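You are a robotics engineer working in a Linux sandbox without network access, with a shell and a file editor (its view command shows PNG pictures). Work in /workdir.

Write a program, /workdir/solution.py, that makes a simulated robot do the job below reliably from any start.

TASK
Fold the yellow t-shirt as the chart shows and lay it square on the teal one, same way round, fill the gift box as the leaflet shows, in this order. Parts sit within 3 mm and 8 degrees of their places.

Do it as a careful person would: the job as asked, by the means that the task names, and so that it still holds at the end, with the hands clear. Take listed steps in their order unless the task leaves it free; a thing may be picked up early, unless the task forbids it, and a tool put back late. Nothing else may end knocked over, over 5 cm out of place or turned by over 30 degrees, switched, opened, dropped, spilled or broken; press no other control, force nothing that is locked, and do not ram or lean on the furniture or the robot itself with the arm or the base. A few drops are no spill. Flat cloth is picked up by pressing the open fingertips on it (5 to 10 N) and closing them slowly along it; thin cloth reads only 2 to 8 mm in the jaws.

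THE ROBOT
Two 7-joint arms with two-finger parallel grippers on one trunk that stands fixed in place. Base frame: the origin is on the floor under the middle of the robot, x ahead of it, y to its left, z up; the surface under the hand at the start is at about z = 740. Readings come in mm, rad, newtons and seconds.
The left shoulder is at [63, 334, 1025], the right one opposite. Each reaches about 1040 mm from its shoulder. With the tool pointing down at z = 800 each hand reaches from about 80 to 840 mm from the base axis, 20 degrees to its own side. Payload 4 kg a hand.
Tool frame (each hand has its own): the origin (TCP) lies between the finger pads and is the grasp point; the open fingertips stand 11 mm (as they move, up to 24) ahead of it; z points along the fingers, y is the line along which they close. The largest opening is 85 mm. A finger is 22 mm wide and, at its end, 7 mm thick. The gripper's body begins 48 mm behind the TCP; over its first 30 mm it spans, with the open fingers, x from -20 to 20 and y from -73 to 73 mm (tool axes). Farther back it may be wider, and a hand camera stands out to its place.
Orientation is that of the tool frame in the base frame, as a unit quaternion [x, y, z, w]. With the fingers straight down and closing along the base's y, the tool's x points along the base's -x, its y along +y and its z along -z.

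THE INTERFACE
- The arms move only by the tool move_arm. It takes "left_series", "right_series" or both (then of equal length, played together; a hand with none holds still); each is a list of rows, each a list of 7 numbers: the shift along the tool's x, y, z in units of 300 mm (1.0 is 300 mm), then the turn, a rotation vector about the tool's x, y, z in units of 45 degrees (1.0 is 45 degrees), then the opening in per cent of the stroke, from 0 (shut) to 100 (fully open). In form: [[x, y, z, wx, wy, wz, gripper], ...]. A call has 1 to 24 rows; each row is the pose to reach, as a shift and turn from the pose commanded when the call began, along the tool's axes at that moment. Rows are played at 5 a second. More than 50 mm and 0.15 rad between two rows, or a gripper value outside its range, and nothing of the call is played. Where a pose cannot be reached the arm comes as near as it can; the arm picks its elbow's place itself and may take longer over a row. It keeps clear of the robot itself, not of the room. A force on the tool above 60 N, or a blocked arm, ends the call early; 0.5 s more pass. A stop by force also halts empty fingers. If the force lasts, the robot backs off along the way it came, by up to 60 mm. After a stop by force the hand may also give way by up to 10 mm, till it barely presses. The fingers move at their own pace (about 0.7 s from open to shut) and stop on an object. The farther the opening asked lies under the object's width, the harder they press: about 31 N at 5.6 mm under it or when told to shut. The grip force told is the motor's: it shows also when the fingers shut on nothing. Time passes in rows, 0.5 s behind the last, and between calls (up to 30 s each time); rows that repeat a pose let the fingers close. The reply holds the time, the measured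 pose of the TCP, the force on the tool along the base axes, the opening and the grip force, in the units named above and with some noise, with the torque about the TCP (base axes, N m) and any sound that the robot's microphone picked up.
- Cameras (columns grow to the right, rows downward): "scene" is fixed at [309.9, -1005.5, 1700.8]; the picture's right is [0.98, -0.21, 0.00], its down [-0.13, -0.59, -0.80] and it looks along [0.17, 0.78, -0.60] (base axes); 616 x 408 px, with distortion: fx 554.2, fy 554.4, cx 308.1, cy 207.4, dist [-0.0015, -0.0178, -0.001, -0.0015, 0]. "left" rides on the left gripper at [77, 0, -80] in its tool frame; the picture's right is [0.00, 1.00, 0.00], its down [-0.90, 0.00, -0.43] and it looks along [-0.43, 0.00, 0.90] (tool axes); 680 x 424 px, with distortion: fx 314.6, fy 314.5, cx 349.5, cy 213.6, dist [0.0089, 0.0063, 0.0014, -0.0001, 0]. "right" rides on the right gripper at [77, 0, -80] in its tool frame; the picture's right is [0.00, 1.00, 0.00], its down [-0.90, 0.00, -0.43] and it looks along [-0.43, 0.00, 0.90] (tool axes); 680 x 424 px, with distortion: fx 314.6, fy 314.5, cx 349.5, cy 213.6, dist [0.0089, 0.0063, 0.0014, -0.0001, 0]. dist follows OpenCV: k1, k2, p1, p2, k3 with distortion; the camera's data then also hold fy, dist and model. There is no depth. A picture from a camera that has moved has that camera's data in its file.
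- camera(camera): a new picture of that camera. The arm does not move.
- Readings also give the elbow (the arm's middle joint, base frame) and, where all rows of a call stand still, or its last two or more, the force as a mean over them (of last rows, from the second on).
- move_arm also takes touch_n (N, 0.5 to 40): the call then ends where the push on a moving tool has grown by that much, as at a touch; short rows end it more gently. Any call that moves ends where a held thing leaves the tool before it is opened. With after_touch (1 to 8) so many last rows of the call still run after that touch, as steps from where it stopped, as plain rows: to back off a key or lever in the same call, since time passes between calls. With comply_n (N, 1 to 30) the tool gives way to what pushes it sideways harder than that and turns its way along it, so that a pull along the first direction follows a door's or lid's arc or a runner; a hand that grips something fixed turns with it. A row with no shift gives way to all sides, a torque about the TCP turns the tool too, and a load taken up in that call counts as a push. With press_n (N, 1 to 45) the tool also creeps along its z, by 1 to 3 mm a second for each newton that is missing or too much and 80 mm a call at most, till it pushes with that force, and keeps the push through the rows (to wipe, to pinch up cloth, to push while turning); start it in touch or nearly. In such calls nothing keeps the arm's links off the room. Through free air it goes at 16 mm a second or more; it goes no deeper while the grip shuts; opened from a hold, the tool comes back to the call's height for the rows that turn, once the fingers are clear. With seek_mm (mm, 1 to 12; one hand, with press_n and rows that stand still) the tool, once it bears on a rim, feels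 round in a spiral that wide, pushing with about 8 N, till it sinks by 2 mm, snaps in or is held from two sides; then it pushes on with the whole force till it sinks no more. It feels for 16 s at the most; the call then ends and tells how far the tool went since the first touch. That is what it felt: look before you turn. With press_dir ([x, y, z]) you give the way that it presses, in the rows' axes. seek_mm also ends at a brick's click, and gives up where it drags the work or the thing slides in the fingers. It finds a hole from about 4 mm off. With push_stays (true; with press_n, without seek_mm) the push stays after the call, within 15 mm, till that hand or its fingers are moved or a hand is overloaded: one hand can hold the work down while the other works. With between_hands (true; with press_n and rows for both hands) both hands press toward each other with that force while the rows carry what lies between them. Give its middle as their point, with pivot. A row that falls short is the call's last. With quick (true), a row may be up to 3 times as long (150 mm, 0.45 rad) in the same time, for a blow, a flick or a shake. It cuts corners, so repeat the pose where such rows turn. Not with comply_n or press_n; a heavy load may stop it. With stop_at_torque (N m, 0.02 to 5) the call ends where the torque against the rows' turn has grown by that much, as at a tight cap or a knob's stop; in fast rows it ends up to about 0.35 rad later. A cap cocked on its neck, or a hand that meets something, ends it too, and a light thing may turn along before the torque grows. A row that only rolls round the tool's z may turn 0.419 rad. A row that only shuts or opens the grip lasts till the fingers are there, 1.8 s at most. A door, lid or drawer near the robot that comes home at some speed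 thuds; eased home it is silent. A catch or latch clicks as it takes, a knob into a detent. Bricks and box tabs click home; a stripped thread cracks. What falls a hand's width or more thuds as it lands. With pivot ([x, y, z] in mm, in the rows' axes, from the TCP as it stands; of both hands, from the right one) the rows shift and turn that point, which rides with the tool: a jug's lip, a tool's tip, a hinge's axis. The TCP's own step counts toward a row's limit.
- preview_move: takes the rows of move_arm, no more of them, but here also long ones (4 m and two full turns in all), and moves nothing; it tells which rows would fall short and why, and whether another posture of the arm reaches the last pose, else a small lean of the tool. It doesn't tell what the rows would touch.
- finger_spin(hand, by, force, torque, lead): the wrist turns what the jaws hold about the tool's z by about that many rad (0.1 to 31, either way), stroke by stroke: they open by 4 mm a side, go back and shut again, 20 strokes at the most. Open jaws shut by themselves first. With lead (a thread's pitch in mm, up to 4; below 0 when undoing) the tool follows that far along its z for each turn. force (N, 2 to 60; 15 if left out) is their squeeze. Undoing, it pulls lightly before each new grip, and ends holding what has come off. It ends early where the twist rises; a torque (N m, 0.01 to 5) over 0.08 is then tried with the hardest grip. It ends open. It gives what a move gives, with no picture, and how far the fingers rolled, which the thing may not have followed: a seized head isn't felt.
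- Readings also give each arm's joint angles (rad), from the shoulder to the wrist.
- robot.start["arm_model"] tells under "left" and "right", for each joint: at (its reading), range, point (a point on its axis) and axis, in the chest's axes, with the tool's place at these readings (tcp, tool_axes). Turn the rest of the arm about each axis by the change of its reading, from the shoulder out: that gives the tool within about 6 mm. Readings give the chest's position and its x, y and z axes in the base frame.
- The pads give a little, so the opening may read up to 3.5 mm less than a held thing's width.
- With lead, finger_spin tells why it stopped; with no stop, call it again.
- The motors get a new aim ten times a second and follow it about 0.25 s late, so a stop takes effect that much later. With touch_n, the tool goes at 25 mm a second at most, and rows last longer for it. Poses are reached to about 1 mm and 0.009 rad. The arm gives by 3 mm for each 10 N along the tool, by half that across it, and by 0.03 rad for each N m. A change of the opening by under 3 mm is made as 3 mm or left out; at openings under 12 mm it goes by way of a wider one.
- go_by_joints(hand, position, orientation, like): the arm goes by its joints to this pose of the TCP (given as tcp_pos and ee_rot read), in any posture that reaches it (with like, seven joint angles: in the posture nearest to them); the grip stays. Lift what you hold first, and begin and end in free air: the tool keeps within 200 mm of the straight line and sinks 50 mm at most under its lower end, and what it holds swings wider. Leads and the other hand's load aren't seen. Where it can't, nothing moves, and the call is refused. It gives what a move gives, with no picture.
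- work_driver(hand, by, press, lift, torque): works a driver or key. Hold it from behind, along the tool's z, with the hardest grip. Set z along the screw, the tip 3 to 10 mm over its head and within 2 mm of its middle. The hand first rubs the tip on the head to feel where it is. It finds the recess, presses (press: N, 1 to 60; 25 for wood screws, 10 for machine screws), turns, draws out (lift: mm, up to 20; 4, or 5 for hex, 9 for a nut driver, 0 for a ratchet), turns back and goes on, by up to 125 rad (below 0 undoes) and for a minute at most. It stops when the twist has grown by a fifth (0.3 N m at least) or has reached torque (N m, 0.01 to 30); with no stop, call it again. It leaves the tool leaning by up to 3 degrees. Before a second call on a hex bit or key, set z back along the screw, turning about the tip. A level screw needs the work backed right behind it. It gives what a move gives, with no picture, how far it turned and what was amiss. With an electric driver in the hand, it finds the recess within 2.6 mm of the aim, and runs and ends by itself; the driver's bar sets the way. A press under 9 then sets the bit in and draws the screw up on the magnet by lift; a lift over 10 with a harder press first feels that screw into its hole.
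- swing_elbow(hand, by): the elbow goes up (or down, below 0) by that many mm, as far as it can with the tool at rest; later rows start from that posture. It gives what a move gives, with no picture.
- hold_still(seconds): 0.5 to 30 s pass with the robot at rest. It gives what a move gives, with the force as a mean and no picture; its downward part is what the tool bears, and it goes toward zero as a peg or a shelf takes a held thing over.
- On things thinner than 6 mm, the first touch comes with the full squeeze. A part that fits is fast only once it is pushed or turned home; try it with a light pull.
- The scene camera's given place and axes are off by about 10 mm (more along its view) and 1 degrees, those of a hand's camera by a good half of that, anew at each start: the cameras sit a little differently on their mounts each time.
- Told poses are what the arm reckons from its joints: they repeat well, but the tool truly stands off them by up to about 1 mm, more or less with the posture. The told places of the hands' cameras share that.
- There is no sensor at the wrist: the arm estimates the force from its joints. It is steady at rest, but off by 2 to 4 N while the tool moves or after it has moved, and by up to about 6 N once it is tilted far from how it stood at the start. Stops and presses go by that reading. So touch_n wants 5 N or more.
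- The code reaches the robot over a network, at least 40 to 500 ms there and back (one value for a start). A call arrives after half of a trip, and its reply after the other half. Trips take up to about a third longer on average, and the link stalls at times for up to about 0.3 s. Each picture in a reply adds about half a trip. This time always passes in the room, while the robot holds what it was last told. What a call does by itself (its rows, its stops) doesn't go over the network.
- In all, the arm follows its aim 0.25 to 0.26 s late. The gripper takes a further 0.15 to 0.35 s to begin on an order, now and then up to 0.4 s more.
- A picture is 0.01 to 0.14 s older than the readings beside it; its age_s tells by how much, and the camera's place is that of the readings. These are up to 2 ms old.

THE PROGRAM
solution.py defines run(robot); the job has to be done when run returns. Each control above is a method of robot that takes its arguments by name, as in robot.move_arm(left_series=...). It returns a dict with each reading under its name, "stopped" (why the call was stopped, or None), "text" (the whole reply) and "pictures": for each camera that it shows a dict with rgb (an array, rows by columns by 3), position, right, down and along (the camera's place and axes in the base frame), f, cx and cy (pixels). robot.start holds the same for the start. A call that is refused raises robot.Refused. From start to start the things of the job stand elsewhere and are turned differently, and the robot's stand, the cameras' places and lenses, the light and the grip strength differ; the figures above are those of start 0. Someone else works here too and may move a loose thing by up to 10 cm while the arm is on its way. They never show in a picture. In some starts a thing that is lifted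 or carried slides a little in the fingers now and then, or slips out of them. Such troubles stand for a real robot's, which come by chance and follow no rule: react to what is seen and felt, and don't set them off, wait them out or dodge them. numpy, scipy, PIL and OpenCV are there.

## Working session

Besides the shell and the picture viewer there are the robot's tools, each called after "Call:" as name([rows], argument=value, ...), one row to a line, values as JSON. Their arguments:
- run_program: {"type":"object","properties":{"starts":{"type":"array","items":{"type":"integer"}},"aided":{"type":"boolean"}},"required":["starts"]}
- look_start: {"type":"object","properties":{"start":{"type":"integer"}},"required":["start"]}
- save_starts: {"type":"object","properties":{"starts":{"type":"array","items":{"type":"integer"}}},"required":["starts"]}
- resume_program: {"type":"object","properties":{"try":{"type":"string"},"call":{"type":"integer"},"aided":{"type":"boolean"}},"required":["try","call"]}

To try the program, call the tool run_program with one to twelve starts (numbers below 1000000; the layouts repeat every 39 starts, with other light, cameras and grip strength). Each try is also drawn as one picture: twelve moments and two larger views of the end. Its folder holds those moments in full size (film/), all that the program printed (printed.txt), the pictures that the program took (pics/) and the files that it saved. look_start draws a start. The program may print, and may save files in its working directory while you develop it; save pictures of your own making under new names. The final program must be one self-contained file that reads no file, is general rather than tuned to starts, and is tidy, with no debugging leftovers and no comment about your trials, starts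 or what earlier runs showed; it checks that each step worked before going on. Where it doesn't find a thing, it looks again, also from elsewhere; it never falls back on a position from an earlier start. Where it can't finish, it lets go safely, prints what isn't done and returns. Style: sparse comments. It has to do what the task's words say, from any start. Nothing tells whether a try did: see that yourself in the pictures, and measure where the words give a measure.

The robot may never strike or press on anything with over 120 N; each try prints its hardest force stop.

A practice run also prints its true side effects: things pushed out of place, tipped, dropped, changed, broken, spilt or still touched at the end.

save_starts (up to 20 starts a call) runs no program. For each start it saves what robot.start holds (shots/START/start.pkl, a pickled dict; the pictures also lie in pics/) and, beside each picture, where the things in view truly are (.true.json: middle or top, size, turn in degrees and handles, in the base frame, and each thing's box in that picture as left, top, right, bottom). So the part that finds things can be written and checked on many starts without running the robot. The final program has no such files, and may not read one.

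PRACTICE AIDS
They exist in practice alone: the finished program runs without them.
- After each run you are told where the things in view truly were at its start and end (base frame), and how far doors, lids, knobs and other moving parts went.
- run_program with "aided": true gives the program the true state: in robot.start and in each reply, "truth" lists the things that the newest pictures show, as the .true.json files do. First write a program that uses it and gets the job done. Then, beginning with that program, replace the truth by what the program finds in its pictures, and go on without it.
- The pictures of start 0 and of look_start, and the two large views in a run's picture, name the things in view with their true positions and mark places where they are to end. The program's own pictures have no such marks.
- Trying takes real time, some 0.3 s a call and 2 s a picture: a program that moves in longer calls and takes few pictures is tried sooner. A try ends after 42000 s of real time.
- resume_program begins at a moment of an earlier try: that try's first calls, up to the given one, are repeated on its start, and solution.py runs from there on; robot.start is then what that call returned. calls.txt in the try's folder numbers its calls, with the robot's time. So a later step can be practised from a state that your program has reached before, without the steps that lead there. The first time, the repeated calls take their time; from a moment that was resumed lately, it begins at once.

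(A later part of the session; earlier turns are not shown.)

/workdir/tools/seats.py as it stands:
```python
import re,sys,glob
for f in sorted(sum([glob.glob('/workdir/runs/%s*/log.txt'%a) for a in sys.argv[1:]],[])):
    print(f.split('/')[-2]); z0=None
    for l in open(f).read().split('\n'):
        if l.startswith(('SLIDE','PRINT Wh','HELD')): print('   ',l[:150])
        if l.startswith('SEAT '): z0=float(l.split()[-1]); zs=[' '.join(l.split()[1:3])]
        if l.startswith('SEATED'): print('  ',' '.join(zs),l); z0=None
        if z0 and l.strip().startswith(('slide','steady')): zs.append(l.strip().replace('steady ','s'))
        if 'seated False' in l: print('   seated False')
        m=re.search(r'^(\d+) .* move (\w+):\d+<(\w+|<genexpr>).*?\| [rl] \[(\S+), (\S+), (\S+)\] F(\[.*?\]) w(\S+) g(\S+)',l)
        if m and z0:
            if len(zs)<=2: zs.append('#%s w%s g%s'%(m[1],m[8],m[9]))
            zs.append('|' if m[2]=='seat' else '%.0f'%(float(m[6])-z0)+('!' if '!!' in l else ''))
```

Call:
run_program(starts=[1020,1022,1031,1035,29,62,46,88], aided=true)

```text
start 1020: the program ran to its end; ended at 681 s after 437 calls; force stops 0; side effects: none; picture: runs/049_start1020/film.png
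truly, at the start (base frame, mm): yellow t-shirt middle [632.0, 272.0, 761.0], its own corners (two of the hem, then the upper outer ends) [[597.0, 283.0, 750.0], [625.0, 279.0, 741.0], [632.0, 216.0, 741.0], [585.0, 358.0, 741.0]], the middle of its top edge [684.0, 301.0, 743.0], 23% lying open; small glasses case middle [492.0, 129.0, 759.0], turned 25.0 degrees; strap tin middle [515.0, -291.0, 757.0], turned 128.0 degrees; lens mist bottle middle [477.0, -120.0, 783.0], turned 106.0 degrees; sun stick middle [674.0, 0.0, 771.0], turned -134.0 degrees; wipes box middle [491.0, -26.0, 770.0], turned 130.0 degrees; folded teal t-shirt middle [717.0, -175.0, 754.0], turned -90.0 degrees; gift box middle [720.0, -230.0, 754.0], turned -90.0 degrees; blue cloth middle [666.0, -492.0, 762.0], its own corners [[679.0, -545.0, 740.0], [778.0, -497.0, 740.0], [721.0, -546.0, 771.0], [630.0, -425.0, 740.0]], 20% lying open
truly, at the end (base frame, mm): yellow t-shirt middle [632.0, 272.0, 761.0], its own corners (two of the hem, then the upper outer ends) [[597.0, 283.0, 750.0], [625.0, 279.0, 741.0], [632.0, 216.0, 741.0], [585.0, 358.0, 741.0]], the middle of its top edge [684.0, 301.0, 743.0], 23% lying open; small glasses case middle [777.0, -342.0, 765.0], turned -89.0 degrees; strap tin middle [678.0, -316.0, 763.0], turned 135.0 degrees; lens mist bottle middle [680.0, -374.0, 789.0], turned 81.0 degrees; sun stick middle [620.0, -311.0, 777.0], turned -21.0 degrees; wipes box middle [621.0, -367.0, 776.0], turned 90.0 degrees
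While filling the box: forced drop of the glasses case 0.0
While filling the box: the strap tin did not go into its pocket
While filling the box: forced drop of the wipes box 0.4
While filling the box: the wipes box did not go into its pocket
While filling the box: the wipes box did not go into its pocket
While filling the box: stopped in row 4 (right hand): the held thing left the tool; the commanded pose is now the measured one
remaining []
[(746.0, 0), (746.0, 0), (746.0, 0), (746.0, 0), (746.0, 0)]

start 1022: the program ran to its end; ended at 706 s after 448 calls; force stops 0; side effects: none; picture: runs/049_start1022/film.png
truly, at the start (base frame, mm): yellow t-shirt middle [754.0, 327.0, 761.0], its own corners (two of the hem, then the upper outer ends) [[719.0, 330.0, 751.0], [746.0, 332.0, 741.0], [766.0, 272.0, 741.0], [691.0, 402.0, 741.0]], the middle of its top edge [800.0, 366.0, 743.0], 23% lying open; small glasses case middle [542.0, -31.0, 759.0], turned 0.0 degrees; strap tin middle [572.0, 94.0, 757.0], turned 132.0 degrees; lens mist bottle middle [469.0, -181.0, 783.0], turned -117.0 degrees; sun stick middle [552.0, -165.0, 771.0], turned -98.0 degrees; wipes box middle [443.0, -10.0, 770.0], turned 173.0 degrees; gift box middle [720.0, -130.0, 754.0], turned -90.0 degrees; folded teal t-shirt middle [717.0, -75.0, 754.0], turned -90.0 degrees; blue cloth middle [666.0, -392.0, 762.0], its own corners [[679.0, -445.0, 740.0], [778.0, -397.0, 740.0], [721.0, -446.0, 771.0], [630.0, -325.0, 740.0]], 20% lying open
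truly, at the end (base frame, mm): yellow t-shirt middle [754.0, 327.0, 761.0], its own corners (two of the hem, then the upper outer ends) [[719.0, 330.0, 751.0], [746.0, 332.0, 741.0], [766.0, 272.0, 741.0], [691.0, 402.0, 741.0]], the middle of its top edge [800.0, 366.0, 743.0], 23% lying open; small glasses case middle [780.0, -237.0, 765.0], turned -90.0 degrees; strap tin middle [681.0, -211.0, 763.0], turned 63.0 degrees; lens mist bottle middle [681.0, -268.0, 789.0], turned 69.0 degrees; sun stick middle [623.0, -206.0, 777.0], turned -14.0 degrees; wipes box middle [623.0, -263.0, 776.0], turned 90.0 degrees
While clearing the table: stopped in row 4 (right hand): the held thing left the tool; the commanded pose is now the measured one
While filling the box: forced drop of the mist bottle 0.6
While filling the box: stopped in row 4 (right hand): the held thing left the tool; the commanded pose is now the measured one
While filling the box: stopped in row 4 (right hand): the held thing left the tool; the commanded pose is now the measured one
While filling the box: forced drop of the sun stick 0.0
remaining []
[(746.0, 0), (746.0, 0), (746.0, 0), (746.0, 0), (746.0, 0)]

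start 1031: the program ran to its end; ended at 581 s after 375 calls; force stops 0; side effects: none; picture: runs/049_start1031/film.png
truly, at the start (base frame, mm): yellow t-shirt middle [670.0, 432.0, 761.0], its own corners (two of the hem, then the upper outer ends) [[636.0, 442.0, 750.0], [663.0, 439.0, 741.0], [673.0, 376.0, 741.0], [621.0, 516.0, 741.0]], the middle of its top edge [722.0, 463.0, 743.0], 22% lying open; small glasses case middle [422.0, -51.0, 759.0], turned 120.0 degrees; strap tin middle [499.0, -333.0, 757.0], turned -8.0 degrees; lens mist bottle middle [471.0, -200.0, 783.0], turned -4.0 degrees; sun stick middle [355.0, -210.0, 771.0], turned -76.0 degrees; wipes box middle [551.0, 162.0, 770.0], turned 112.0 degrees; blue cloth middle [616.0, -342.0, 762.0], its own corners [[629.0, -395.0, 740.0], [728.0, -347.0, 740.0], [671.0, -396.0, 771.0], [580.0, -275.0, 740.0]], 20% lying open; gift box middle [670.0, -80.0, 754.0], turned -90.0 degrees; folded teal t-shirt middle [667.0, -25.0, 754.0], turned -90.0 degrees
truly, at the end (base frame, mm): yellow t-shirt middle [670.0, 432.0, 761.0], its own corners (two of the hem, then the upper outer ends) [[636.0, 442.0, 750.0], [663.0, 439.0, 741.0], [673.0, 376.0, 741.0], [621.0, 516.0, 741.0]], the middle of its top edge [722.0, 463.0, 743.0], 22% lying open; small glasses case middle [732.0, -187.0, 765.0], turned 90.0 degrees; strap tin middle [634.0, -162.0, 763.0], turned -8.0 degrees; lens mist bottle middle [634.0, -219.0, 789.0], turned -28.0 degrees; sun stick middle [577.0, -157.0, 777.0], turned -9.0 degrees; wipes box middle [577.0, -213.0, 776.0], turned 90.0 degrees
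While filling the box: forced drop of the glasses case 0.6
While filling the box: the glasses case did not go into its pocket
While filling the box: the strap tin did not go into its pocket
While filling the box: forced drop of the mist bottle 0.0
While filling the box: the wipes box did not go into its pocket
remaining []
[(746.0, 0), (746.0, 0), (746.0, 0), (746.0, 0), (746.0, 0)]

start 1035: the program ran to its end; ended at 483 s after 333 calls; force stops 0; side effects: none; picture: runs/049_start1035/film.png
truly, at the start (base frame, mm): yellow t-shirt middle [587.0, 306.0, 761.0], its own corners (two of the hem, then the upper outer ends) [[554.0, 293.0, 750.0], [577.0, 307.0, 741.0], [623.0, 263.0, 741.0], [497.0, 344.0, 741.0]], the middle of its top edge [610.0, 362.0, 743.0], 22% lying open; small glasses case middle [356.0, -42.0, 759.0], turned 140.0 degrees; strap tin middle [431.0, -241.0, 757.0], turned 163.0 degrees; lens mist bottle middle [364.0, -307.0, 783.0], turned 71.0 degrees; sun stick middle [476.0, -313.0, 771.0], turned -82.0 degrees; wipes box middle [510.0, 90.0, 770.0], turned 83.0 degrees; blue cloth middle [616.0, -392.0, 762.0], its own corners [[629.0, -445.0, 740.0], [728.0, -397.0, 740.0], [671.0, -446.0, 771.0], [580.0, -325.0, 740.0]], 20% lying open; gift box middle [670.0, -130.0, 754.0], turned -90.0 degrees; folded teal t-shirt middle [667.0, -75.0, 754.0], turned -90.0 degrees
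truly, at the end (base frame, mm): yellow t-shirt middle [587.0, 306.0, 761.0], its own corners (two of the hem, then the upper outer ends) [[554.0, 293.0, 750.0], [577.0, 307.0, 741.0], [623.0, 263.0, 741.0], [497.0, 344.0, 741.0]], the middle of its top edge [610.0, 362.0, 743.0], 22% lying open; small glasses case middle [729.0, -236.0, 765.0], turned 90.0 degrees; strap tin middle [631.0, -211.0, 763.0], turned 161.0 degrees; lens mist bottle middle [630.0, -268.0, 789.0], turned 65.0 degrees; sun stick middle [572.0, -205.0, 777.0], turned -117.0 degrees; wipes box middle [573.0, -262.0, 776.0], turned -90.0 degrees
While filling the box: the strap tin did not go into its pocket
While filling the box: forced drop of the wipes box 0.5
While filling the box: forced drop of the sun stick 0.0
remaining []
[(746.0, 0), (746.0, 0), (746.0, 0), (746.0, 180), (746.0, 0)]

start 29: the program ran to its end; ended at 608 s after 308 calls; force stops 0; side effects: none; picture: runs/049_start29/film.png
truly, at the start (base frame, mm): yellow t-shirt middle [695.0, 474.0, 761.0], its own corners (two of the hem, then the upper outer ends) [[660.0, 463.0, 751.0], [685.0, 475.0, 741.0], [726.0, 428.0, 741.0], [608.0, 519.0, 741.0]], the middle of its top edge [721.0, 527.0, 743.0], 22% lying open; small glasses case middle [542.0, 71.0, 759.0], turned 2.0 degrees; strap tin middle [495.0, -226.0, 757.0], turned 71.0 degrees; lens mist bottle middle [533.0, -100.0, 783.0], turned 115.0 degrees; sun stick middle [453.0, 13.0, 771.0], turned -19.0 degrees; wipes box middle [535.0, 233.0, 770.0], turned 14.0 degrees; gift box middle [720.0, -30.0, 754.0], turned -90.0 degrees; folded teal t-shirt middle [717.0, 25.0, 754.0], turned -90.0 degrees; blue cloth middle [666.0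, -292.0, 762.0], its own corners [[679.0, -345.0, 740.0], [778.0, -297.0, 740.0], [721.0, -346.0, 771.0], [630.0, -225.0, 740.0]], 20% lying open
truly, at the end (base frame, mm): yellow t-shirt middle [695.0, 474.0, 761.0], its own corners (two of the hem, then the upper outer ends) [[660.0, 463.0, 751.0], [685.0, 475.0, 741.0], [726.0, 428.0, 741.0], [608.0, 519.0, 741.0]], the middle of its top edge [721.0, 527.0, 743.0], 22% lying open; small glasses case middle [779.0, -137.0, 765.0], turned -90.0 degrees; strap tin middle [681.0, -111.0, 763.0], turned 108.0 degrees; lens mist bottle middle [681.0, -168.0, 789.0], turned 89.0 degrees; sun stick middle [624.0, -106.0, 777.0], turned 29.0 degrees; wipes box middle [623.0, -162.0, 776.0], turned 90.0 degrees
While filling the box: forced drop of the glasses case 0.0
While filling the box: forced drop of the strap tin 0.8
While filling the box: the strap tin is not where it was seen
While filling the box: the strap tin did not go into its pocket
remaining []
[(746.0, 0), (746.0, 0), (746.0, 0), (746.0, 0), (746.0, 0)]

start 62: the program ran to its end; ended at 523 s after 305 calls; force stops 0; side effects: none; picture: runs/049_start62/film.png
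truly, at the start (base frame, mm): yellow t-shirt middle [669.0, 393.0, 761.0], its own corners (two of the hem, then the upper outer ends) [[633.0, 396.0, 750.0], [660.0, 398.0, 741.0], [682.0, 339.0, 741.0], [604.0, 466.0, 741.0]], the middle of its top edge [713.0, 433.0, 743.0], 23% lying open; small glasses case middle [502.0, -89.0, 759.0], turned 27.0 degrees; strap tin middle [489.0, 77.0, 757.0], turned 13.0 degrees; lens mist bottle middle [565.0, -292.0, 783.0], turned -86.0 degrees; sun stick middle [480.0, -221.0, 771.0], turned 31.0 degrees; wipes box middle [758.0, 152.0, 770.0], turned -126.0 degrees; gift box middle [770.0, -80.0, 754.0], turned -90.0 degrees
truly, at the end (base frame, mm): yellow t-shirt middle [669.0, 393.0, 761.0], its own corners (two of the hem, then the upper outer ends) [[633.0, 396.0, 750.0], [660.0, 398.0, 741.0], [682.0, 339.0, 741.0], [604.0, 466.0, 741.0]], the middle of its top edge [713.0, 433.0, 743.0], 23% lying open; small glasses case middle [829.0, -188.0, 765.0], turned -90.0 degrees; strap tin middle [731.0, -162.0, 763.0], turned 51.0 degrees; lens mist bottle middle [732.0, -219.0, 789.0], turned -90.0 degrees; sun stick middle [674.0, -158.0, 777.0], turned -75.0 degrees; wipes box middle [674.0, -212.0, 776.0], turned -90.0 degrees
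While filling the box: forced drop of the strap tin 0.0
While filling the box: forced drop of the sun stick 0.8
remaining []
[(746.0, 0), (746.0, 0), (746.0, 0), (746.0, 0), (746.0, 0)]

start 46: the program ran to its end; ended at 673 s after 372 calls; force stops 0; side effects: none; picture: runs/049_start46/film.png
truly, at the start (base frame, mm): yellow t-shirt middle [612.0, 252.0, 761.0], its own corners (two of the hem, then the upper outer ends) [[576.0, 258.0, 751.0], [604.0, 258.0, 741.0], [621.0, 197.0, 741.0], [552.0, 330.0, 741.0]], the middle of its top edge [659.0, 290.0, 743.0], 23% lying open; small glasses case middle [425.0, -112.0, 759.0], turned -15.0 degrees; strap tin middle [613.0, 133.0, 757.0], turned -111.0 degrees; lens mist bottle middle [364.0, -246.0, 783.0], turned -5.0 degrees; sun stick middle [289.0, -299.0, 771.0], turned 6.0 degrees; wipes box middle [425.0, 60.0, 770.0], turned -47.0 degrees; folded teal t-shirt middle [667.0, -125.0, 754.0], turned -90.0 degrees; gift box middle [670.0, -180.0, 754.0], turned -90.0 degrees
truly, at the end (base frame, mm): yellow t-shirt middle [612.0, 252.0, 761.0], its own corners (two of the hem, then the upper outer ends) [[576.0, 258.0, 750.0], [604.0, 258.0, 741.0], [621.0, 197.0, 741.0], [552.0, 330.0, 741.0]], the middle of its top edge [659.0, 290.0, 743.0], 23% lying open; small glasses case middle [731.0, -286.0, 765.0], turned -90.0 degrees; strap tin middle [634.0, -261.0, 763.0], turned -112.0 degrees; lens mist bottle middle [633.0, -318.0, 789.0], turned -162.0 degrees; sun stick middle [575.0, -255.0, 777.0], turned 89.0 degrees; wipes box middle [576.0, -312.0, 776.0], turned -90.0 degrees
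While filling the box: forced drop of the strap tin 0.7
While filling the box: the strap tin did not go into its pocket
While filling the box: stopped in row 4 (right hand): the held thing left the tool; the commanded pose is now the measured one
While filling the box: forced drop of the mist bottle 0.0
remaining []
[(746.0, 0), (746.0, 0), (746.0, 0), (746.0, 0), (746.0, 0)]

start 88: the program ran to its end; ended at 649 s after 421 calls; force stops 0; side effects: none; picture: runs/049_start88/film.png
truly, at the start (base frame, mm): yellow t-shirt middle [632.0, 412.0, 761.0], its own corners (two of the hem, then the upper outer ends) [[597.0, 405.0, 750.0], [622.0, 414.0, 741.0], [659.0, 363.0, 741.0], [549.0, 465.0, 741.0]], the middle of its top edge [663.0, 463.0, 743.0], 23% lying open; small glasses case middle [470.0, 75.0, 759.0], turned 51.0 degrees; strap tin middle [523.0, -144.0, 757.0], turned 76.0 degrees; lens mist bottle middle [499.0, -277.0, 783.0], turned 179.0 degrees; sun stick middle [456.0, -207.0, 771.0], turned 92.0 degrees; wipes box middle [636.0, 191.0, 770.0], turned 70.0 degrees; gift box middle [720.0, -80.0, 754.0], turned -90.0 degrees
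truly, at the end (base frame, mm): yellow t-shirt middle [632.0, 412.0, 761.0], its own corners (two of the hem, then the upper outer ends) [[597.0, 405.0, 750.0], [622.0, 414.0, 741.0], [659.0, 363.0, 741.0], [549.0, 465.0, 741.0]], the middle of its top edge [663.0, 463.0, 743.0], 23% lying open; small glasses case middle [776.0, -186.0, 765.0], turned 90.0 degrees; strap tin middle [678.0, -159.0, 763.0], turned 54.0 degrees; lens mist bottle middle [679.0, -217.0, 789.0], turned 13.0 degrees; sun stick middle [621.0, -154.0, 777.0], turned 28.0 degrees; wipes box middle [621.0, -210.0, 776.0], turned 90.0 degrees
While filling the box: forced drop of the mist bottle 0.0
While filling the box: stopped in row 4 (right hand): the held thing left the tool; the commanded pose is now the measured one
While filling the box: stopped in row 5 (right hand): the held thing left the tool; the commanded pose is now the measured one
While filling the box: forced drop of the wipes box 0.4
While filling the box: stopped in row 4 (right hand): the held thing left the tool; the commanded pose is now the measured one
remaining []
[(746.0, 0), (746.0, 0), (746.0, 0), (746.0, 0), (746.0, 0)]
```

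```bash
cd /workdir && cp -r fin fin_049 2>/dev/null; ls; wc -l fin/*.py; python3 tools/seats.py 049 | head -150
```

```text
build.sh
data
fin
fin_034
fin_046
fin_049
mk.sh
pics
runs
shots
solution.py
src
start0
tools
view
  166 fin/1_geometry.py
  142 fin/2_vision.py
  223 fin/3_things.py
  104 fin/4_arms.py
  358 fin/5_bench.py
   92 fin/6_shirt.py
  229 fin/7_unfold.py
  184 fin/8_fold.py
  123 fin/9_run.py
 1621 total
049_start1020
    PRINT While filling the box: forced drop of the glasses case 0.0
    HELD [1.4, 0.9] 0.83 0
   glasses case slide [-0.6, 0.4] #106 w50.0 g24 | 1 s0.91 SEATED True
    SLIDE strap tin 5.58 2.97
    HELD [7.4, 0.4] 1.9 0
   strap tin slide [5.5, 2.0] #140 w39.2 g20 | 15! 15! 15! s0.84 | | 15! 14! 13! s0.7 | | 14! 14! 14! s0.69 SEATED False
    PRINT While filling the box: the strap tin did not go into its pocket
    HELD [-1.2, -0.0] -0.1 0
   strap tin slide [-3.0, -4.5] #185 w39.2 g20 | 2 s0.81 SEATED True
    SLIDE mist bottle -5.69 -0.48
    HELD [-3.6, 0.2] 0.35 0
   mist bottle slide [-7.9, -5.0] #217 w27.6 g20 | 18! 18! 18! s0.98 | | 15! 0 s0.96 SEATED True
    PRINT While filling the box: forced drop of the wipes box 0.4
    SLIDE wipes box 3.67 3.82
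    HELD [3.2, -0.2] 4.66 0
   wipes box slide [2.4, 3.1] #273 w41.6 g5 | 1 s0.59 SEATED False
    PRINT While filling the box: the wipes box did not go into its pocket
    HELD [1.6, 0.6] 1.76 0
   wipes box slide [-1.0, -1.1] #306 w41.6 g6 | 15! 6 s0.63 SEATED False
    PRINT While filling the box: the wipes box did not go into its pocket
    PRINT While filling the box: stopped in row 4 (right hand): the held thing left the tool; the commanded pose is now the measured one
    HELD [-0.5, 0.4] -0.14 0
   wipes box slide [-3.2, -3.4] #394 w41.6 g7 | 16! 1 s0.71 SEATED True
    SLIDE sun stick 3.12 -1.0
    HELD [4.4, 0.2] -0.44 0
   sun stick slide [2.7, -1.1] #427 w22.0 g20 | 2 s0.93 SEATED True
049_start1022
    PRINT While clearing the table: stopped in row 4 (right hand): the held thing left the tool; the commanded pose is now the measured one
    SLIDE glasses case 6.03 -0.34
    HELD [6.1, -0.8] -4.77 2
   glasses case slide [5.4, -5.1] #106 w50.1 g21 | 7! s0.99 SEATED True
    SLIDE strap tin -1.55 2.58
    HELD [-1.5, -0.0] 1.1 0
   strap tin slide [-2.8, 1.2] #138 w39.2 g21 | 3 s0.89 SEATED True
    PRINT While filling the box: forced drop of the mist bottle 0.6
    PRINT While filling the box: stopped in row 4 (right hand): the held thing left the tool; the commanded pose is now the measured one
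    SLIDE mist bottle -3.31 3.54
    PRINT While filling the box: stopped in row 4 (right hand): the held thing left the tool; the commanded pose is now the measured one
    HELD [-1.4, -0.6] 0.25 0
   mist bottle slide [0.2, -0.2] #302 w28.0 g21 | 2 s0.97 SEATED True
    SLIDE wipes box 3.3 -2.21
    HELD [1.9, 0.2] -2.94 0
   wipes box slide [0.7, -4.5] #338 w41.7 g5 | 5 s0.94 SEATED True
    PRINT While filling the box: forced drop of the sun stick 0.0
    HELD [-0.5, 0.5] 0.06 0
   sun stick slide [-0.7, -0.8] #437 w22.1 g21 | 1 s0.94 SEATED True
049_start1031
    PRINT While filling the box: forced drop of the glasses case 0.6
    SLIDE glasses case -4.02 4.18
    HELD [0.0, 0.1] 0.1 0
   glasses case slide [-2.4, -6.5] #101 w50.0 g18 | 15! 8! 7! s0.74 | | 12! s0.69 SEATED False
    PRINT While filling the box: the glasses case did not go into its pocket
    HELD [1.7, 0.3] -0.3 0
   glasses case slide [-0.3, -0.2] #136 w50.0 g18 | 15! 9! 8! s0.71 | | 6! s0.8 SEATED True
    SLIDE strap tin 5.74 2.22
    HELD [6.7, -0.1] 0.3 0
   strap tin slide [3.6, -2.6] #174 w39.2 g17 | 17! 17! 17! s0.93 | | 17! 17! 17! s0.93 | | 17! 17! 17! s0.93 | SEATED False
    PRINT While filling the box: the strap tin did not go into its pocket
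    HELD [0.2, -0.3] 0.0 0
   strap tin slide [-0.5, -0.9] #220 w39.2 g17 | 2 s0.92 SEATED True
    PRINT While filling the box: forced drop of the mist bottle 0.0
    HELD [0.8, -0.1] -0.35 0
   mist bottle slide [0.7, 0.7] #262 w27.8 g17 | 2 s0.86 SEATED True
    SLIDE wipes box 6.26 -2.91
    HELD [7.2, -0.0] -3.74 0
   wipes box slide [2.4, -7.7] #299 w41.4 g8 | 21! 20! 15! s0.68 SEATED False
    PRINT While filling the box: the wipes box did not go into its pocket
    HELD [0.2, -0.1] -0.14 0
   wipes box slide [-2.1, -1.6] #332 w41.4 g8 | 18! 3 s0.9 SEATED True
    SLIDE sun stick 3.85 -1.46
    HELD [4.3, -0.2] -2.74 0
   sun stick slide [3.8, -3.7] #365 w21.5 g18 | 4 s0.96 SEATED True
049_start1035
    SLIDE glasses case 3.21 0.94
    HELD [3.8, -0.5] 0.3 0
   glasses case slide [2.8, 0.9] #77 w50.0 g23 | 1 s0.99 SEATED True
    SLIDE strap tin -6.07 1.75
    HELD [-6.3, -0.9] 0.7 0
   strap tin slide [-7.5, 1.1] #109 w39.7 g19 | 15! 12! 10! s0.14 SEATED False
    PRINT While filling the box: the strap tin did not go into its pocket
    HELD [1.2, -0.2] -2.4 0
   strap tin slide [0.3, 0.0] #140 w39.7 g19 | 4 s0.82 SEATED True
    SLIDE mist bottle -4.62 0.8
    HELD [-3.6, -0.5] -2.65 0
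   mist bottle slide [-3.8, 0.7] #172 w27.5 g19 | 4! s0.99 SEATED True
    PRINT While filling the box: forced drop of the wipes box 0.5
    SLIDE wipes box 4.86 -4.69
    HELD [4.5, -0.6] -3.64 180
   wipes box slide [3.1, -6.2] #251 w41.6 g7 | 19! 5 s0.91 SEATED True
    PRINT While filling the box: forced drop of the sun stick 0.0
    HELD [-0.8, 0.2] -4.64 0
   sun stick slide [-0.4, -6.1] #323 w21.6 g18 | 6 s0.95 SEATED True
049_start29
    PRINT While filling the box: forced drop of the glasses case 0.0
    HELD [0.1, 0.3] 0.43 0
   glasses case slide [-0.5, -0.1] #88 w49.9 g21 | 1 s1.0 SEATED True
    PRINT While filling the box: forced drop of the strap tin 0.8
    PRINT While filling the box: the strap tin is not where it was seen
    SLIDE strap tin 6.39 0.36
    HELD [7.9, -0.2] 5.8 0
   strap tin slide [4.4, -0.7] #152 w39.7 g21 | 12! 12! 12! s0.9 | | 12! 12! 12! s0.91 | | 12! 12! 12! s0.9 | SEATED False
    PRINT While filling the box: the strap tin did not go into its pocket
    HELD [0.5, 0.2] -0.7 0
   strap tin slide [-1.3, -1.9] #197 w39.7 g20 | 2 s0.9 SEATED True
    SLIDE mist bottle -4.21 -0.11
    HELD [-4.2, 0.2] -1.75 0
   mist bottle slide [-2.8, 0.5] #229 w28.2 g20 | 3 s0.98 SEATED True
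    SLIDE wipes box 5.0 4.84
    HELD [6.0, -0.1] 3.56 0
   wipes box slide [3.3, 2.3] #265 w41.6 g5 | 13! -2 s0.83 SEATED True
    SLIDE sun stick 2.88 -4.58
    HELD [0.7, 0.2] -6.44 0
   sun stick slide [2.5, -5.0] #298 w21.8 g20 | 8 s0.96 SEATED True
049_start46
    SLIDE glasses case -2.46 3.38
    HELD [-1.5, 0.4] 2.9 0
   glasses case slide [-3.2, 2.9] #78 w50.0 g29 | 13! 10! 2 s0.75 SEATED True
    PRINT While filling the box: forced drop of the strap tin 0.7
    SLIDE strap tin -6.45 0.97
    HELD [-5.1, 0.2] -0.5 0
   strap tin slide [-4.4, 1.7] #127 w39.5 g24 | 18! 17! 16! s0.84 | | 17! 17! 16! s0.79 | | 15! 13! 11! s0.73 | SEATED False
    PRINT While filling the box: the strap tin did not go into its pocket
    HELD [0.6, -0.6] -0.5 1
   strap tin slide [-0.4, -1.2] #182 w39.5 g23 | 15! 14! 3 s0.9 SEATED True
    PRINT While filling the box: stopped in row 4 (right hand): the held thing left the tool; the commanded pose is now the measured one
    PRINT While filling the box: forced drop of the mist bottle 0.0
    HELD [-0.3, 0.0] 0.15 0
   mist bottle slide [1.5, 1.6] #293 w28.0 g22 | 2 s0.99 SEATED True
    SLIDE wipes box 5.46 2.77
    HELD [5.2, -0.2] 2.06 0
   wipes box slide [4.6, 1.6] #327 w41.6 g9 | -1 s0.96 SEATED True
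    SLIDE sun stick 4.43 -0.28
    HELD [5.4, -0.5] -0.24 0
   sun stick slide [3.2, -1.5] #361 w22.0 g22 | 2 s0.96 SEATED True
049_start62
    SLIDE glasses case -4.19 -1.17
    HELD [-3.7, -0.6] -1.23 0
   glasses case slide [-5.1, -2.0] #76 w50.2 g25 | 17! 4 s0.99 SEATED True
    PRINT While filling the box: forced drop of the strap tin 0.0
    HELD [1.3, 0.4] -3.0 0
   strap tin slide [-0.5, -1.4] #150 w39.5 g20 | 4 s0.93 SEATED True
    SLIDE mist bottle 3.66 -0.51
    HELD [3.1, -0.2] 0.05 0
   mist bottle slide [3.9, -0.3] #183 w28.1 g17 | 2 s0.86 SEATED True
    SLIDE wipes box -4.67 -0.5
    HELD [-3.7, 0.0] 0.56 0
   wipes box slide [-5.8, -1.9] #215 w41.4 g5 | 16! 2 s0.95 SEATED True
    PRINT While filling the box: forced drop of the sun stick 0.8
    SLIDE sun stick -5.46 1.71Exception ignored on flushing sys.stdout:
BrokenPipeError: [Errno 32] Broken pipe
```

```bash
cd /workdir && cat fin/1_geometry.py fin/2_vision.py
```

```text
"""Folds the yellow t-shirt onto the teal one, then fills the gift box. Lengths are in mm, angles in degrees."""
import itertools
import math
from collections import namedtuple

import cv2
import numpy as np
from scipy.ndimage import map_coordinates, uniform_filter1d
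from scipy.optimize import least_squares, minimize
from scipy.spatial import cKDTree
from scipy.spatial.transform import Rotation as Rot

HANDS = ("left", "right")
SIDE = {"left": 1, "right": -1}
TABLE = 740.0
UPPER_ARM, FOREARM, WRIST = 421.0, 314.0, 310.0
CAMERA_AT = np.array([76.5, 0, -80.6])
CAMERA_AXES = np.array([[0, 1, 0], [-0.9026, 0, -0.4305], [-0.4305, 0, 0.9026]])
UP = np.array([0, 0, 1.0])
Pose = namedtuple("Pose", "p rot")


class Fault(Exception):
    """A step did not go as planned."""


class Missed(Fault):
    """A grip on the shirt failed before anything was moved, so the step can be tried again."""


# Geometry

def vec(*values):
    return np.array(values, float)


def at(xy, z):
    return vec(xy[0], xy[1], z)


def unit(v):
    return np.asarray(v, float) / np.linalg.norm(v)


def bearing(v):
    return math.degrees(math.atan2(v[1], v[0]))


def heading(angle):
    return vec(math.cos(math.radians(angle)), math.sin(math.radians(angle)), 0)


def wrap(angle, period=360):
    return (angle + period / 2) % period - period / 2


def turned(angle):
    return Rot.from_euler("z", angle, degrees=True)


class Frame:
    """A frame on the table: s runs along the bearing yaw, t to its left."""

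    def __init__(self, origin, yaw):
        self.origin, self.yaw = at(origin, 0), yaw
        self.along, self.left = heading(yaw), heading(yaw + 90)

    def point(self, s, t, z):
        return self.origin + np.multiply.outer(s, self.along) + np.multiply.outer(t, self.left) + np.multiply.outer(z, UP)

    def local(self, points):
        return (points - self.origin) @ np.array([self.along, self.left]).T


def shoulder(hand):
    return vec(60, 330 * SIDE[hand], 1025)


def outward(hand, p):
    return bearing(p - shoulder(hand))


def down(yaw, lean=0.0, toward=None):
    """Fingers down with the camera on the side yaw, leant so that the tips swing toward a bearing (yaw if none)."""
    axis = heading((yaw if toward is None else toward) - 90)
    return Rot.from_rotvec(math.radians(lean) * axis) * Rot.from_euler("zx", [-yaw, 180], degrees=True)


def pitched(rot, angle):
    return Rot.from_euler("y", -angle, degrees=True) * rot


def posture(hand, p, rot):
    """Yaw, counted without passing the end of the wrist's travel, and the rotation vector of the lean."""
    z = rot.apply(UP)
    swing = vec(z[1], -z[0], 0) * math.acos(np.clip(-z[2], -1, 1)) / max(math.hypot(z[0], z[1]), 1e-9)
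    out = outward(hand, p)
    return out + wrap(bearing((Rot.from_rotvec(-swing) * rot).apply([1, 0, 0])) - out), swing


def between(hand, start, end, n):
    """n poses on the straight way from one pose to another."""
    (yaw0, swing0), (yaw1, swing1) = posture(hand, *start[:2]), posture(hand, *end[:2])
    return [(start[0] + (end[0] - start[0]) * f, Rot.from_rotvec(swing0 + (swing1 - swing0) * f) * down(yaw0 + (yaw1 - yaw0) * f))
            for f in np.arange(1, n + 1) / n]


def gaze(eye, target, yaw=0.0):
    """Pose that puts the hand's camera at eye and the target in the part of its picture that the fingers leave free."""
    along = unit(target - eye)
    right = unit(np.cross(along, heading(yaw) + 0.3 * UP))
    rot = Rot.from_matrix(np.array([right, np.cross(along, right), along]).T @ CAMERA_AXES) * Rot.from_euler("y", -10, degrees=True)
    return eye - rot.apply(CAMERA_AT), rot


def tips(p, rot):
    """Pose that brings the lowest edge of the shut fingertips to p."""
    x, y = np.clip(rot.as_matrix()[2, :2] / 0.15, -1, 1)
    return p - rot.apply([-11 * x, -7 * y, 24]), rot


def reaches(hand, p, rot):
    return 255 < np.linalg.norm(p - rot.apply(WRIST * UP) - shoulder(hand)) < 712


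def planar_joints(hand, p, lean):
    """Shoulder, elbow and wrist angles (rad) with the elbow up and the tool leant away from the shoulder."""
    d, lean = p - shoulder(hand), math.radians(lean)
    u, v = math.hypot(d[0], d[1]) - WRIST * math.sin(lean), d[2] + WRIST * math.cos(lean)
    elbow = math.acos(np.clip((u * u + v * v - UPPER_ARM ** 2 - FOREARM ** 2) / (2 * UPPER_ARM * FOREARM), -1, 1))
    upper = math.atan2(u, v) - math.atan2(FOREARM * math.sin(elbow), UPPER_ARM + FOREARM * math.cos(elbow))
    return upper, elbow, math.pi - lean - upper - elbow


def easy(hand, p, yaw):
    """The most upright orientation in which the hand reaches p with ease."""
    for lean in sorted(range(-40, 110, 2), key=abs):
        _, elbow, wrist = planar_joints(hand, p, lean)
        if 0.5 < elbow < 2.35 and abs(wrist) < 1.85:
            return down(yaw, lean, outward(hand, p))
    raise Fault("a place is out of reach")


def eased(hand, p, rot):
    """The pose, pitched forward or back as little as brings it within reach."""
    for pitch in sorted(range(-30, 62, 2), key=abs):
        if reaches(hand, p, pitched(rot, pitch)):
            return p, pitched(rot, pitch)
    return p, easy(hand, p, posture(hand, p, rot)[0])


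def links(hand, p, rot):
    """Points along the arm with its elbow up, and the arm's radius at each."""
    top, wrist = shoulder(hand), p - rot.apply(WRIST * UP)
    d, u = min(np.linalg.norm(wrist - top), UPPER_ARM + FOREARM), unit(wrist - top)
    ahead = (d * d + UPPER_ARM ** 2 - FOREARM ** 2) / (2 * d)
    elbow = top + u * ahead + unit(UP - u * u[2]) * math.sqrt(max(UPPER_ARM ** 2 - ahead ** 2, 0))
    arm = [np.linspace(top, elbow, 9), np.linspace(elbow, wrist, 7), np.linspace(wrist, p - rot.apply(110 * UP), 5)]
    gripper = p + rot.apply([(0, 40, -60), (0, -40, -60), (75, 25, -85), (75, -25, -85), (0, 0, 0)])
    return np.vstack(arm + [gripper]), np.repeat([55, 45, 25], [16, 5, 5])


def gap(left, right):
    """Clearance between the arms in these two poses."""
    (a, radius_a), (b, radius_b) = links("left", *left[:2]), links("right", *right[:2])
    return (np.linalg.norm(a[:, None] - b, axis=2) - radius_a[:, None] - radius_b).min()


# Pictures

YELLOW, RED = (-76, 13), (-12, 16)  # hue and its tolerance
TABLE_TINT = vec(-0.13, -0.13)


def ramp(x, zero, one):
    return np.clip((x - zero) / (one - zero), 0, 1).astype(np.float32)


def blobs(mask, least):
    """Masks of the connected patches of at least this many pixels, the largest first."""
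    _, labels, stats, _ = cv2.connectedComponentsWithStats(mask.astype(np.uint8))
    areas = stats[1:, cv2.CC_STAT_AREA]
    return [labels == k + 1 for k in np.argsort(-areas) if areas[k] >= least]


def morph(mask, operation, size):
    return cv2.morphologyEx(mask.astype(np.uint8), operation, cv2.getStructuringElement(cv2.MORPH_ELLIPSE, (size, size)))


class View:
    """A picture with its camera. mount corrects the camera's told place, cast its colours."""

    def __init__(self, picture, mount=np.zeros(6), cast=np.zeros(2)):
        self.rgb = np.ascontiguousarray(picture["rgb"])
        self.told_eye = np.array(picture["position"], float)
        self.told_axes = np.array([picture["right"], picture["down"], picture["along"]], float)
        self.correct(mount)
        self.K = np.array([[picture["f"], 0, picture["cx"]], [0, picture.get("fy", picture["f"]), picture["cy"]], [0, 0, 1.0]])
        self.dist = np.array(picture.get("dist", np.zeros(5)), float)
        self.grey = cv2.cvtColor(self.rgb, cv2.COLOR_RGB2GRAY).astype(np.float32)
        light = np.log(cv2.GaussianBlur(self.rgb.astype(np.float32), (0, 0), 0.8) + 4)
        self.tint = (light[..., ::2] - light[..., 1:2] - cast).astype(np.float32)

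    def correct(self, mount):
        self.eye = self.told_eye + mount[3:] @ self.told_axes
        self.axes = Rot.from_rotvec(mount[:3]).as_matrix().T @ self.told_axes
        return self

    def project(self, points):
        c = (np.asarray(points, float) - self.eye) @ self.axes.T
        z = np.where(c[..., 2] > 1, c[..., 2], np.nan)
        x, y = c[..., 0] / z, c[..., 1] / z
        r2 = np.where(x * x + y * y < 3.5, x * x + y * y, np.nan)
        k1, k2, p1, p2, k3 = self.dist
        gain = 1 + r2 * (k1 + r2 * (k2 + r2 * k3))
        u = x * gain + 2 * p1 * x * y + p2 * (r2 + 2 * x * x)
        v = y * gain + p1 * (r2 + 2 * y * y) + 2 * p2 * x * y
        return np.nan_to_num(np.stack([u, v], -1) * self.K.diagonal()[:2] + self.K[:2, 2], nan=-1e4)

    def rays(self, pixels):
        flat = cv2.undistortPoints(np.asarray(pixels, float).reshape(-1, 1, 2), self.K, self.dist).reshape(-1, 2)
        return np.c_[flat, np.ones(len(flat))] @ self.axes

    def on_plane(self, pixels, z):
        d = self.rays(pixels)
        return self.eye + d * ((z - self.eye[2]) / d[:, 2])[:, None]

    def sample(self, image, points):
        """The image's values at a grid of points in space; 0 outside the picture."""
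        uv = self.project(points).astype(np.float32)
        return cv2.remap(image, uv[..., 0], uv[..., 1], cv2.INTER_LINEAR)

    def colour(self, hue, tolerance):
        """How well each pixel matches a strong colour, from 0 to 1."""
        strength, angle = cv2.cartToPolar(self.tint[..., 0].copy(), self.tint[..., 1].copy(), angleInDegrees=True)
        return ramp(strength, 0.3, 0.5) * ramp(np.abs(wrap(angle - hue)), tolerance + 3, tolerance - 3)

    def neutral(self):
        tint = cv2.GaussianBlur(self.tint, (0, 0), 0.8)
        return ramp(tint.sum(2), -0.19, -0.09) * ramp(np.linalg.norm(tint, axis=2), 0.26, 0.18)

    def warmth(self):
        return cv2.GaussianBlur(self.tint[..., 0] - self.tint[..., 1], (0, 0), 1)

    def metal(self):
        return cv2.morphologyEx(self.neutral() * ramp(self.warmth(), 0.045, 0.025), cv2.MORPH_OPEN, np.ones((3, 3)))

    def table(self):
        return ramp(np.linalg.norm(cv2.GaussianBlur(self.tint, (0, 0), 1.2) - TABLE_TINT, axis=2), 0.14, 0.08)

    def clear(self):
        """1 where the open fingers leave the view free."""
        mask = np.ones(self.grey.shape, np.float32)
        for k in (1, -1):
            shape = vec((100, 35), (175, 35), (360, 190), (360, 230), (125, 230), (100, 100)) * (k, 1) + self.K[:2, 2]
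            cv2.fillPoly(mask, [shape.astype(np.int32)], 0)
        return mask


def colour_cast(view):
    """The camera's colour cast, from a picture that mostly shows the table."""
    tints = view.tint[20:280:2, 120:560:2].reshape(-1, 2)
    middle = vec(-0.15, -0.16)
    for reach in (0.15, 0.08, 0.05):
        middle = np.median(tints[np.argsort(np.linalg.norm(tints - middle, axis=1))[:int(reach * 4 * len(tints))]], 0)
    return middle - TABLE_TINT


def edge_near(image, spots, across, reach):
    """Where the image rises most steeply along each direction within reach of its spot, and by how much a pixel."""
    steps = np.arange(-reach - 0.5, reach + 0.51, 0.1)
    where = spots[:, None] + across[:, None] * steps[:, None]
    profile = map_coordinates(image, [where[..., 1], where[..., 0]], order=3, mode="nearest")
    rise = profile[:, 10:] - profile[:, :-10]
    return spots + across * steps[5:-5][rise.argmax(1)][:, None], rise.max(1)


def edge_normals(spots, along, bright):
    across = (along - spots)[:, ::-1] * (1, -1)
    return across * (np.sign(np.sum(across * (bright - spots), 1)) / (np.linalg.norm(across, axis=1) + 1e-9))[:, None]


def mount_error(pictures):
    """How a hand's camera sits off its told mount, from the edges of the open finger pads in its pictures."""
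    view, grey = View(pictures[0]), np.mean([View(picture).grey for picture in pictures], 0)
    view.told_eye, view.told_axes = CAMERA_AT, CAMERA_AXES
    edges = (((6, 42.5, 11), (-5, 42.5, 11), (0, 0, 1), 10), ((-11.1, 42.5, 4), (-11.1, 42.5, -20), (-1, 0, 0), 14),
             ((11, 48.9, -4), (11, 48.9, -24), (0, -1, 0), 12), ((11, 44.8, -26.5), (11, 48, -26.5), (0, 0, 1), 6))
    spots, along, bright = np.array([np.array([p, p + unit(np.subtract(b, a)), p + n]) * (1, k, 1) for k in (1, -1)
                                     for a, b, n, count in edges for p in np.linspace(a, b, count)]).transpose(1, 0, 2)

    def seen(mount, points=spots):
        return view.correct(mount).project(points)

    mount = np.zeros(6)
    across = edge_normals(seen(mount), seen(mount, along), seen(mount, bright))
    gy, gx = np.gradient(cv2.GaussianBlur(np.log(grey + 20), (0, 0), 2))
    steps = np.arange(-12, 12.1, 0.75)
    shifts = np.array(list(itertools.product(steps, steps, 2 * steps)))
    c = (spots - CAMERA_AT) @ CAMERA_AXES.T - shifts[:, None]
    u, v = (np.rint(c[..., i] / c[..., 2] * view.K[i, i] + view.K[i, 2]).astype(int).clip(0, grey.shape[1 - i] - 1) for i in (0, 1))
    mount[3:] = shifts[np.minimum(gx[v, u] * across[:, 0] + gy[v, u] * across[:, 1], 0.1).sum(1).argmax()]
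    sharp, spread = cv2.GaussianBlur(grey, (0, 0), 0.8), vec(0.007, 0.007, 0.007, 4, 4, 8)
    for reach in (4, 2.5, 2):
        hits, rise = edge_near(sharp, seen(mount), across, reach)
        mount = least_squares(lambda m: np.r_[np.sum((seen(m) - hits) * across, 1) * (rise > 2), 0.15 * m / spread],
                              mount, loss="cauchy", f_scale=0.3, x_scale=spread).x
    return mount
```

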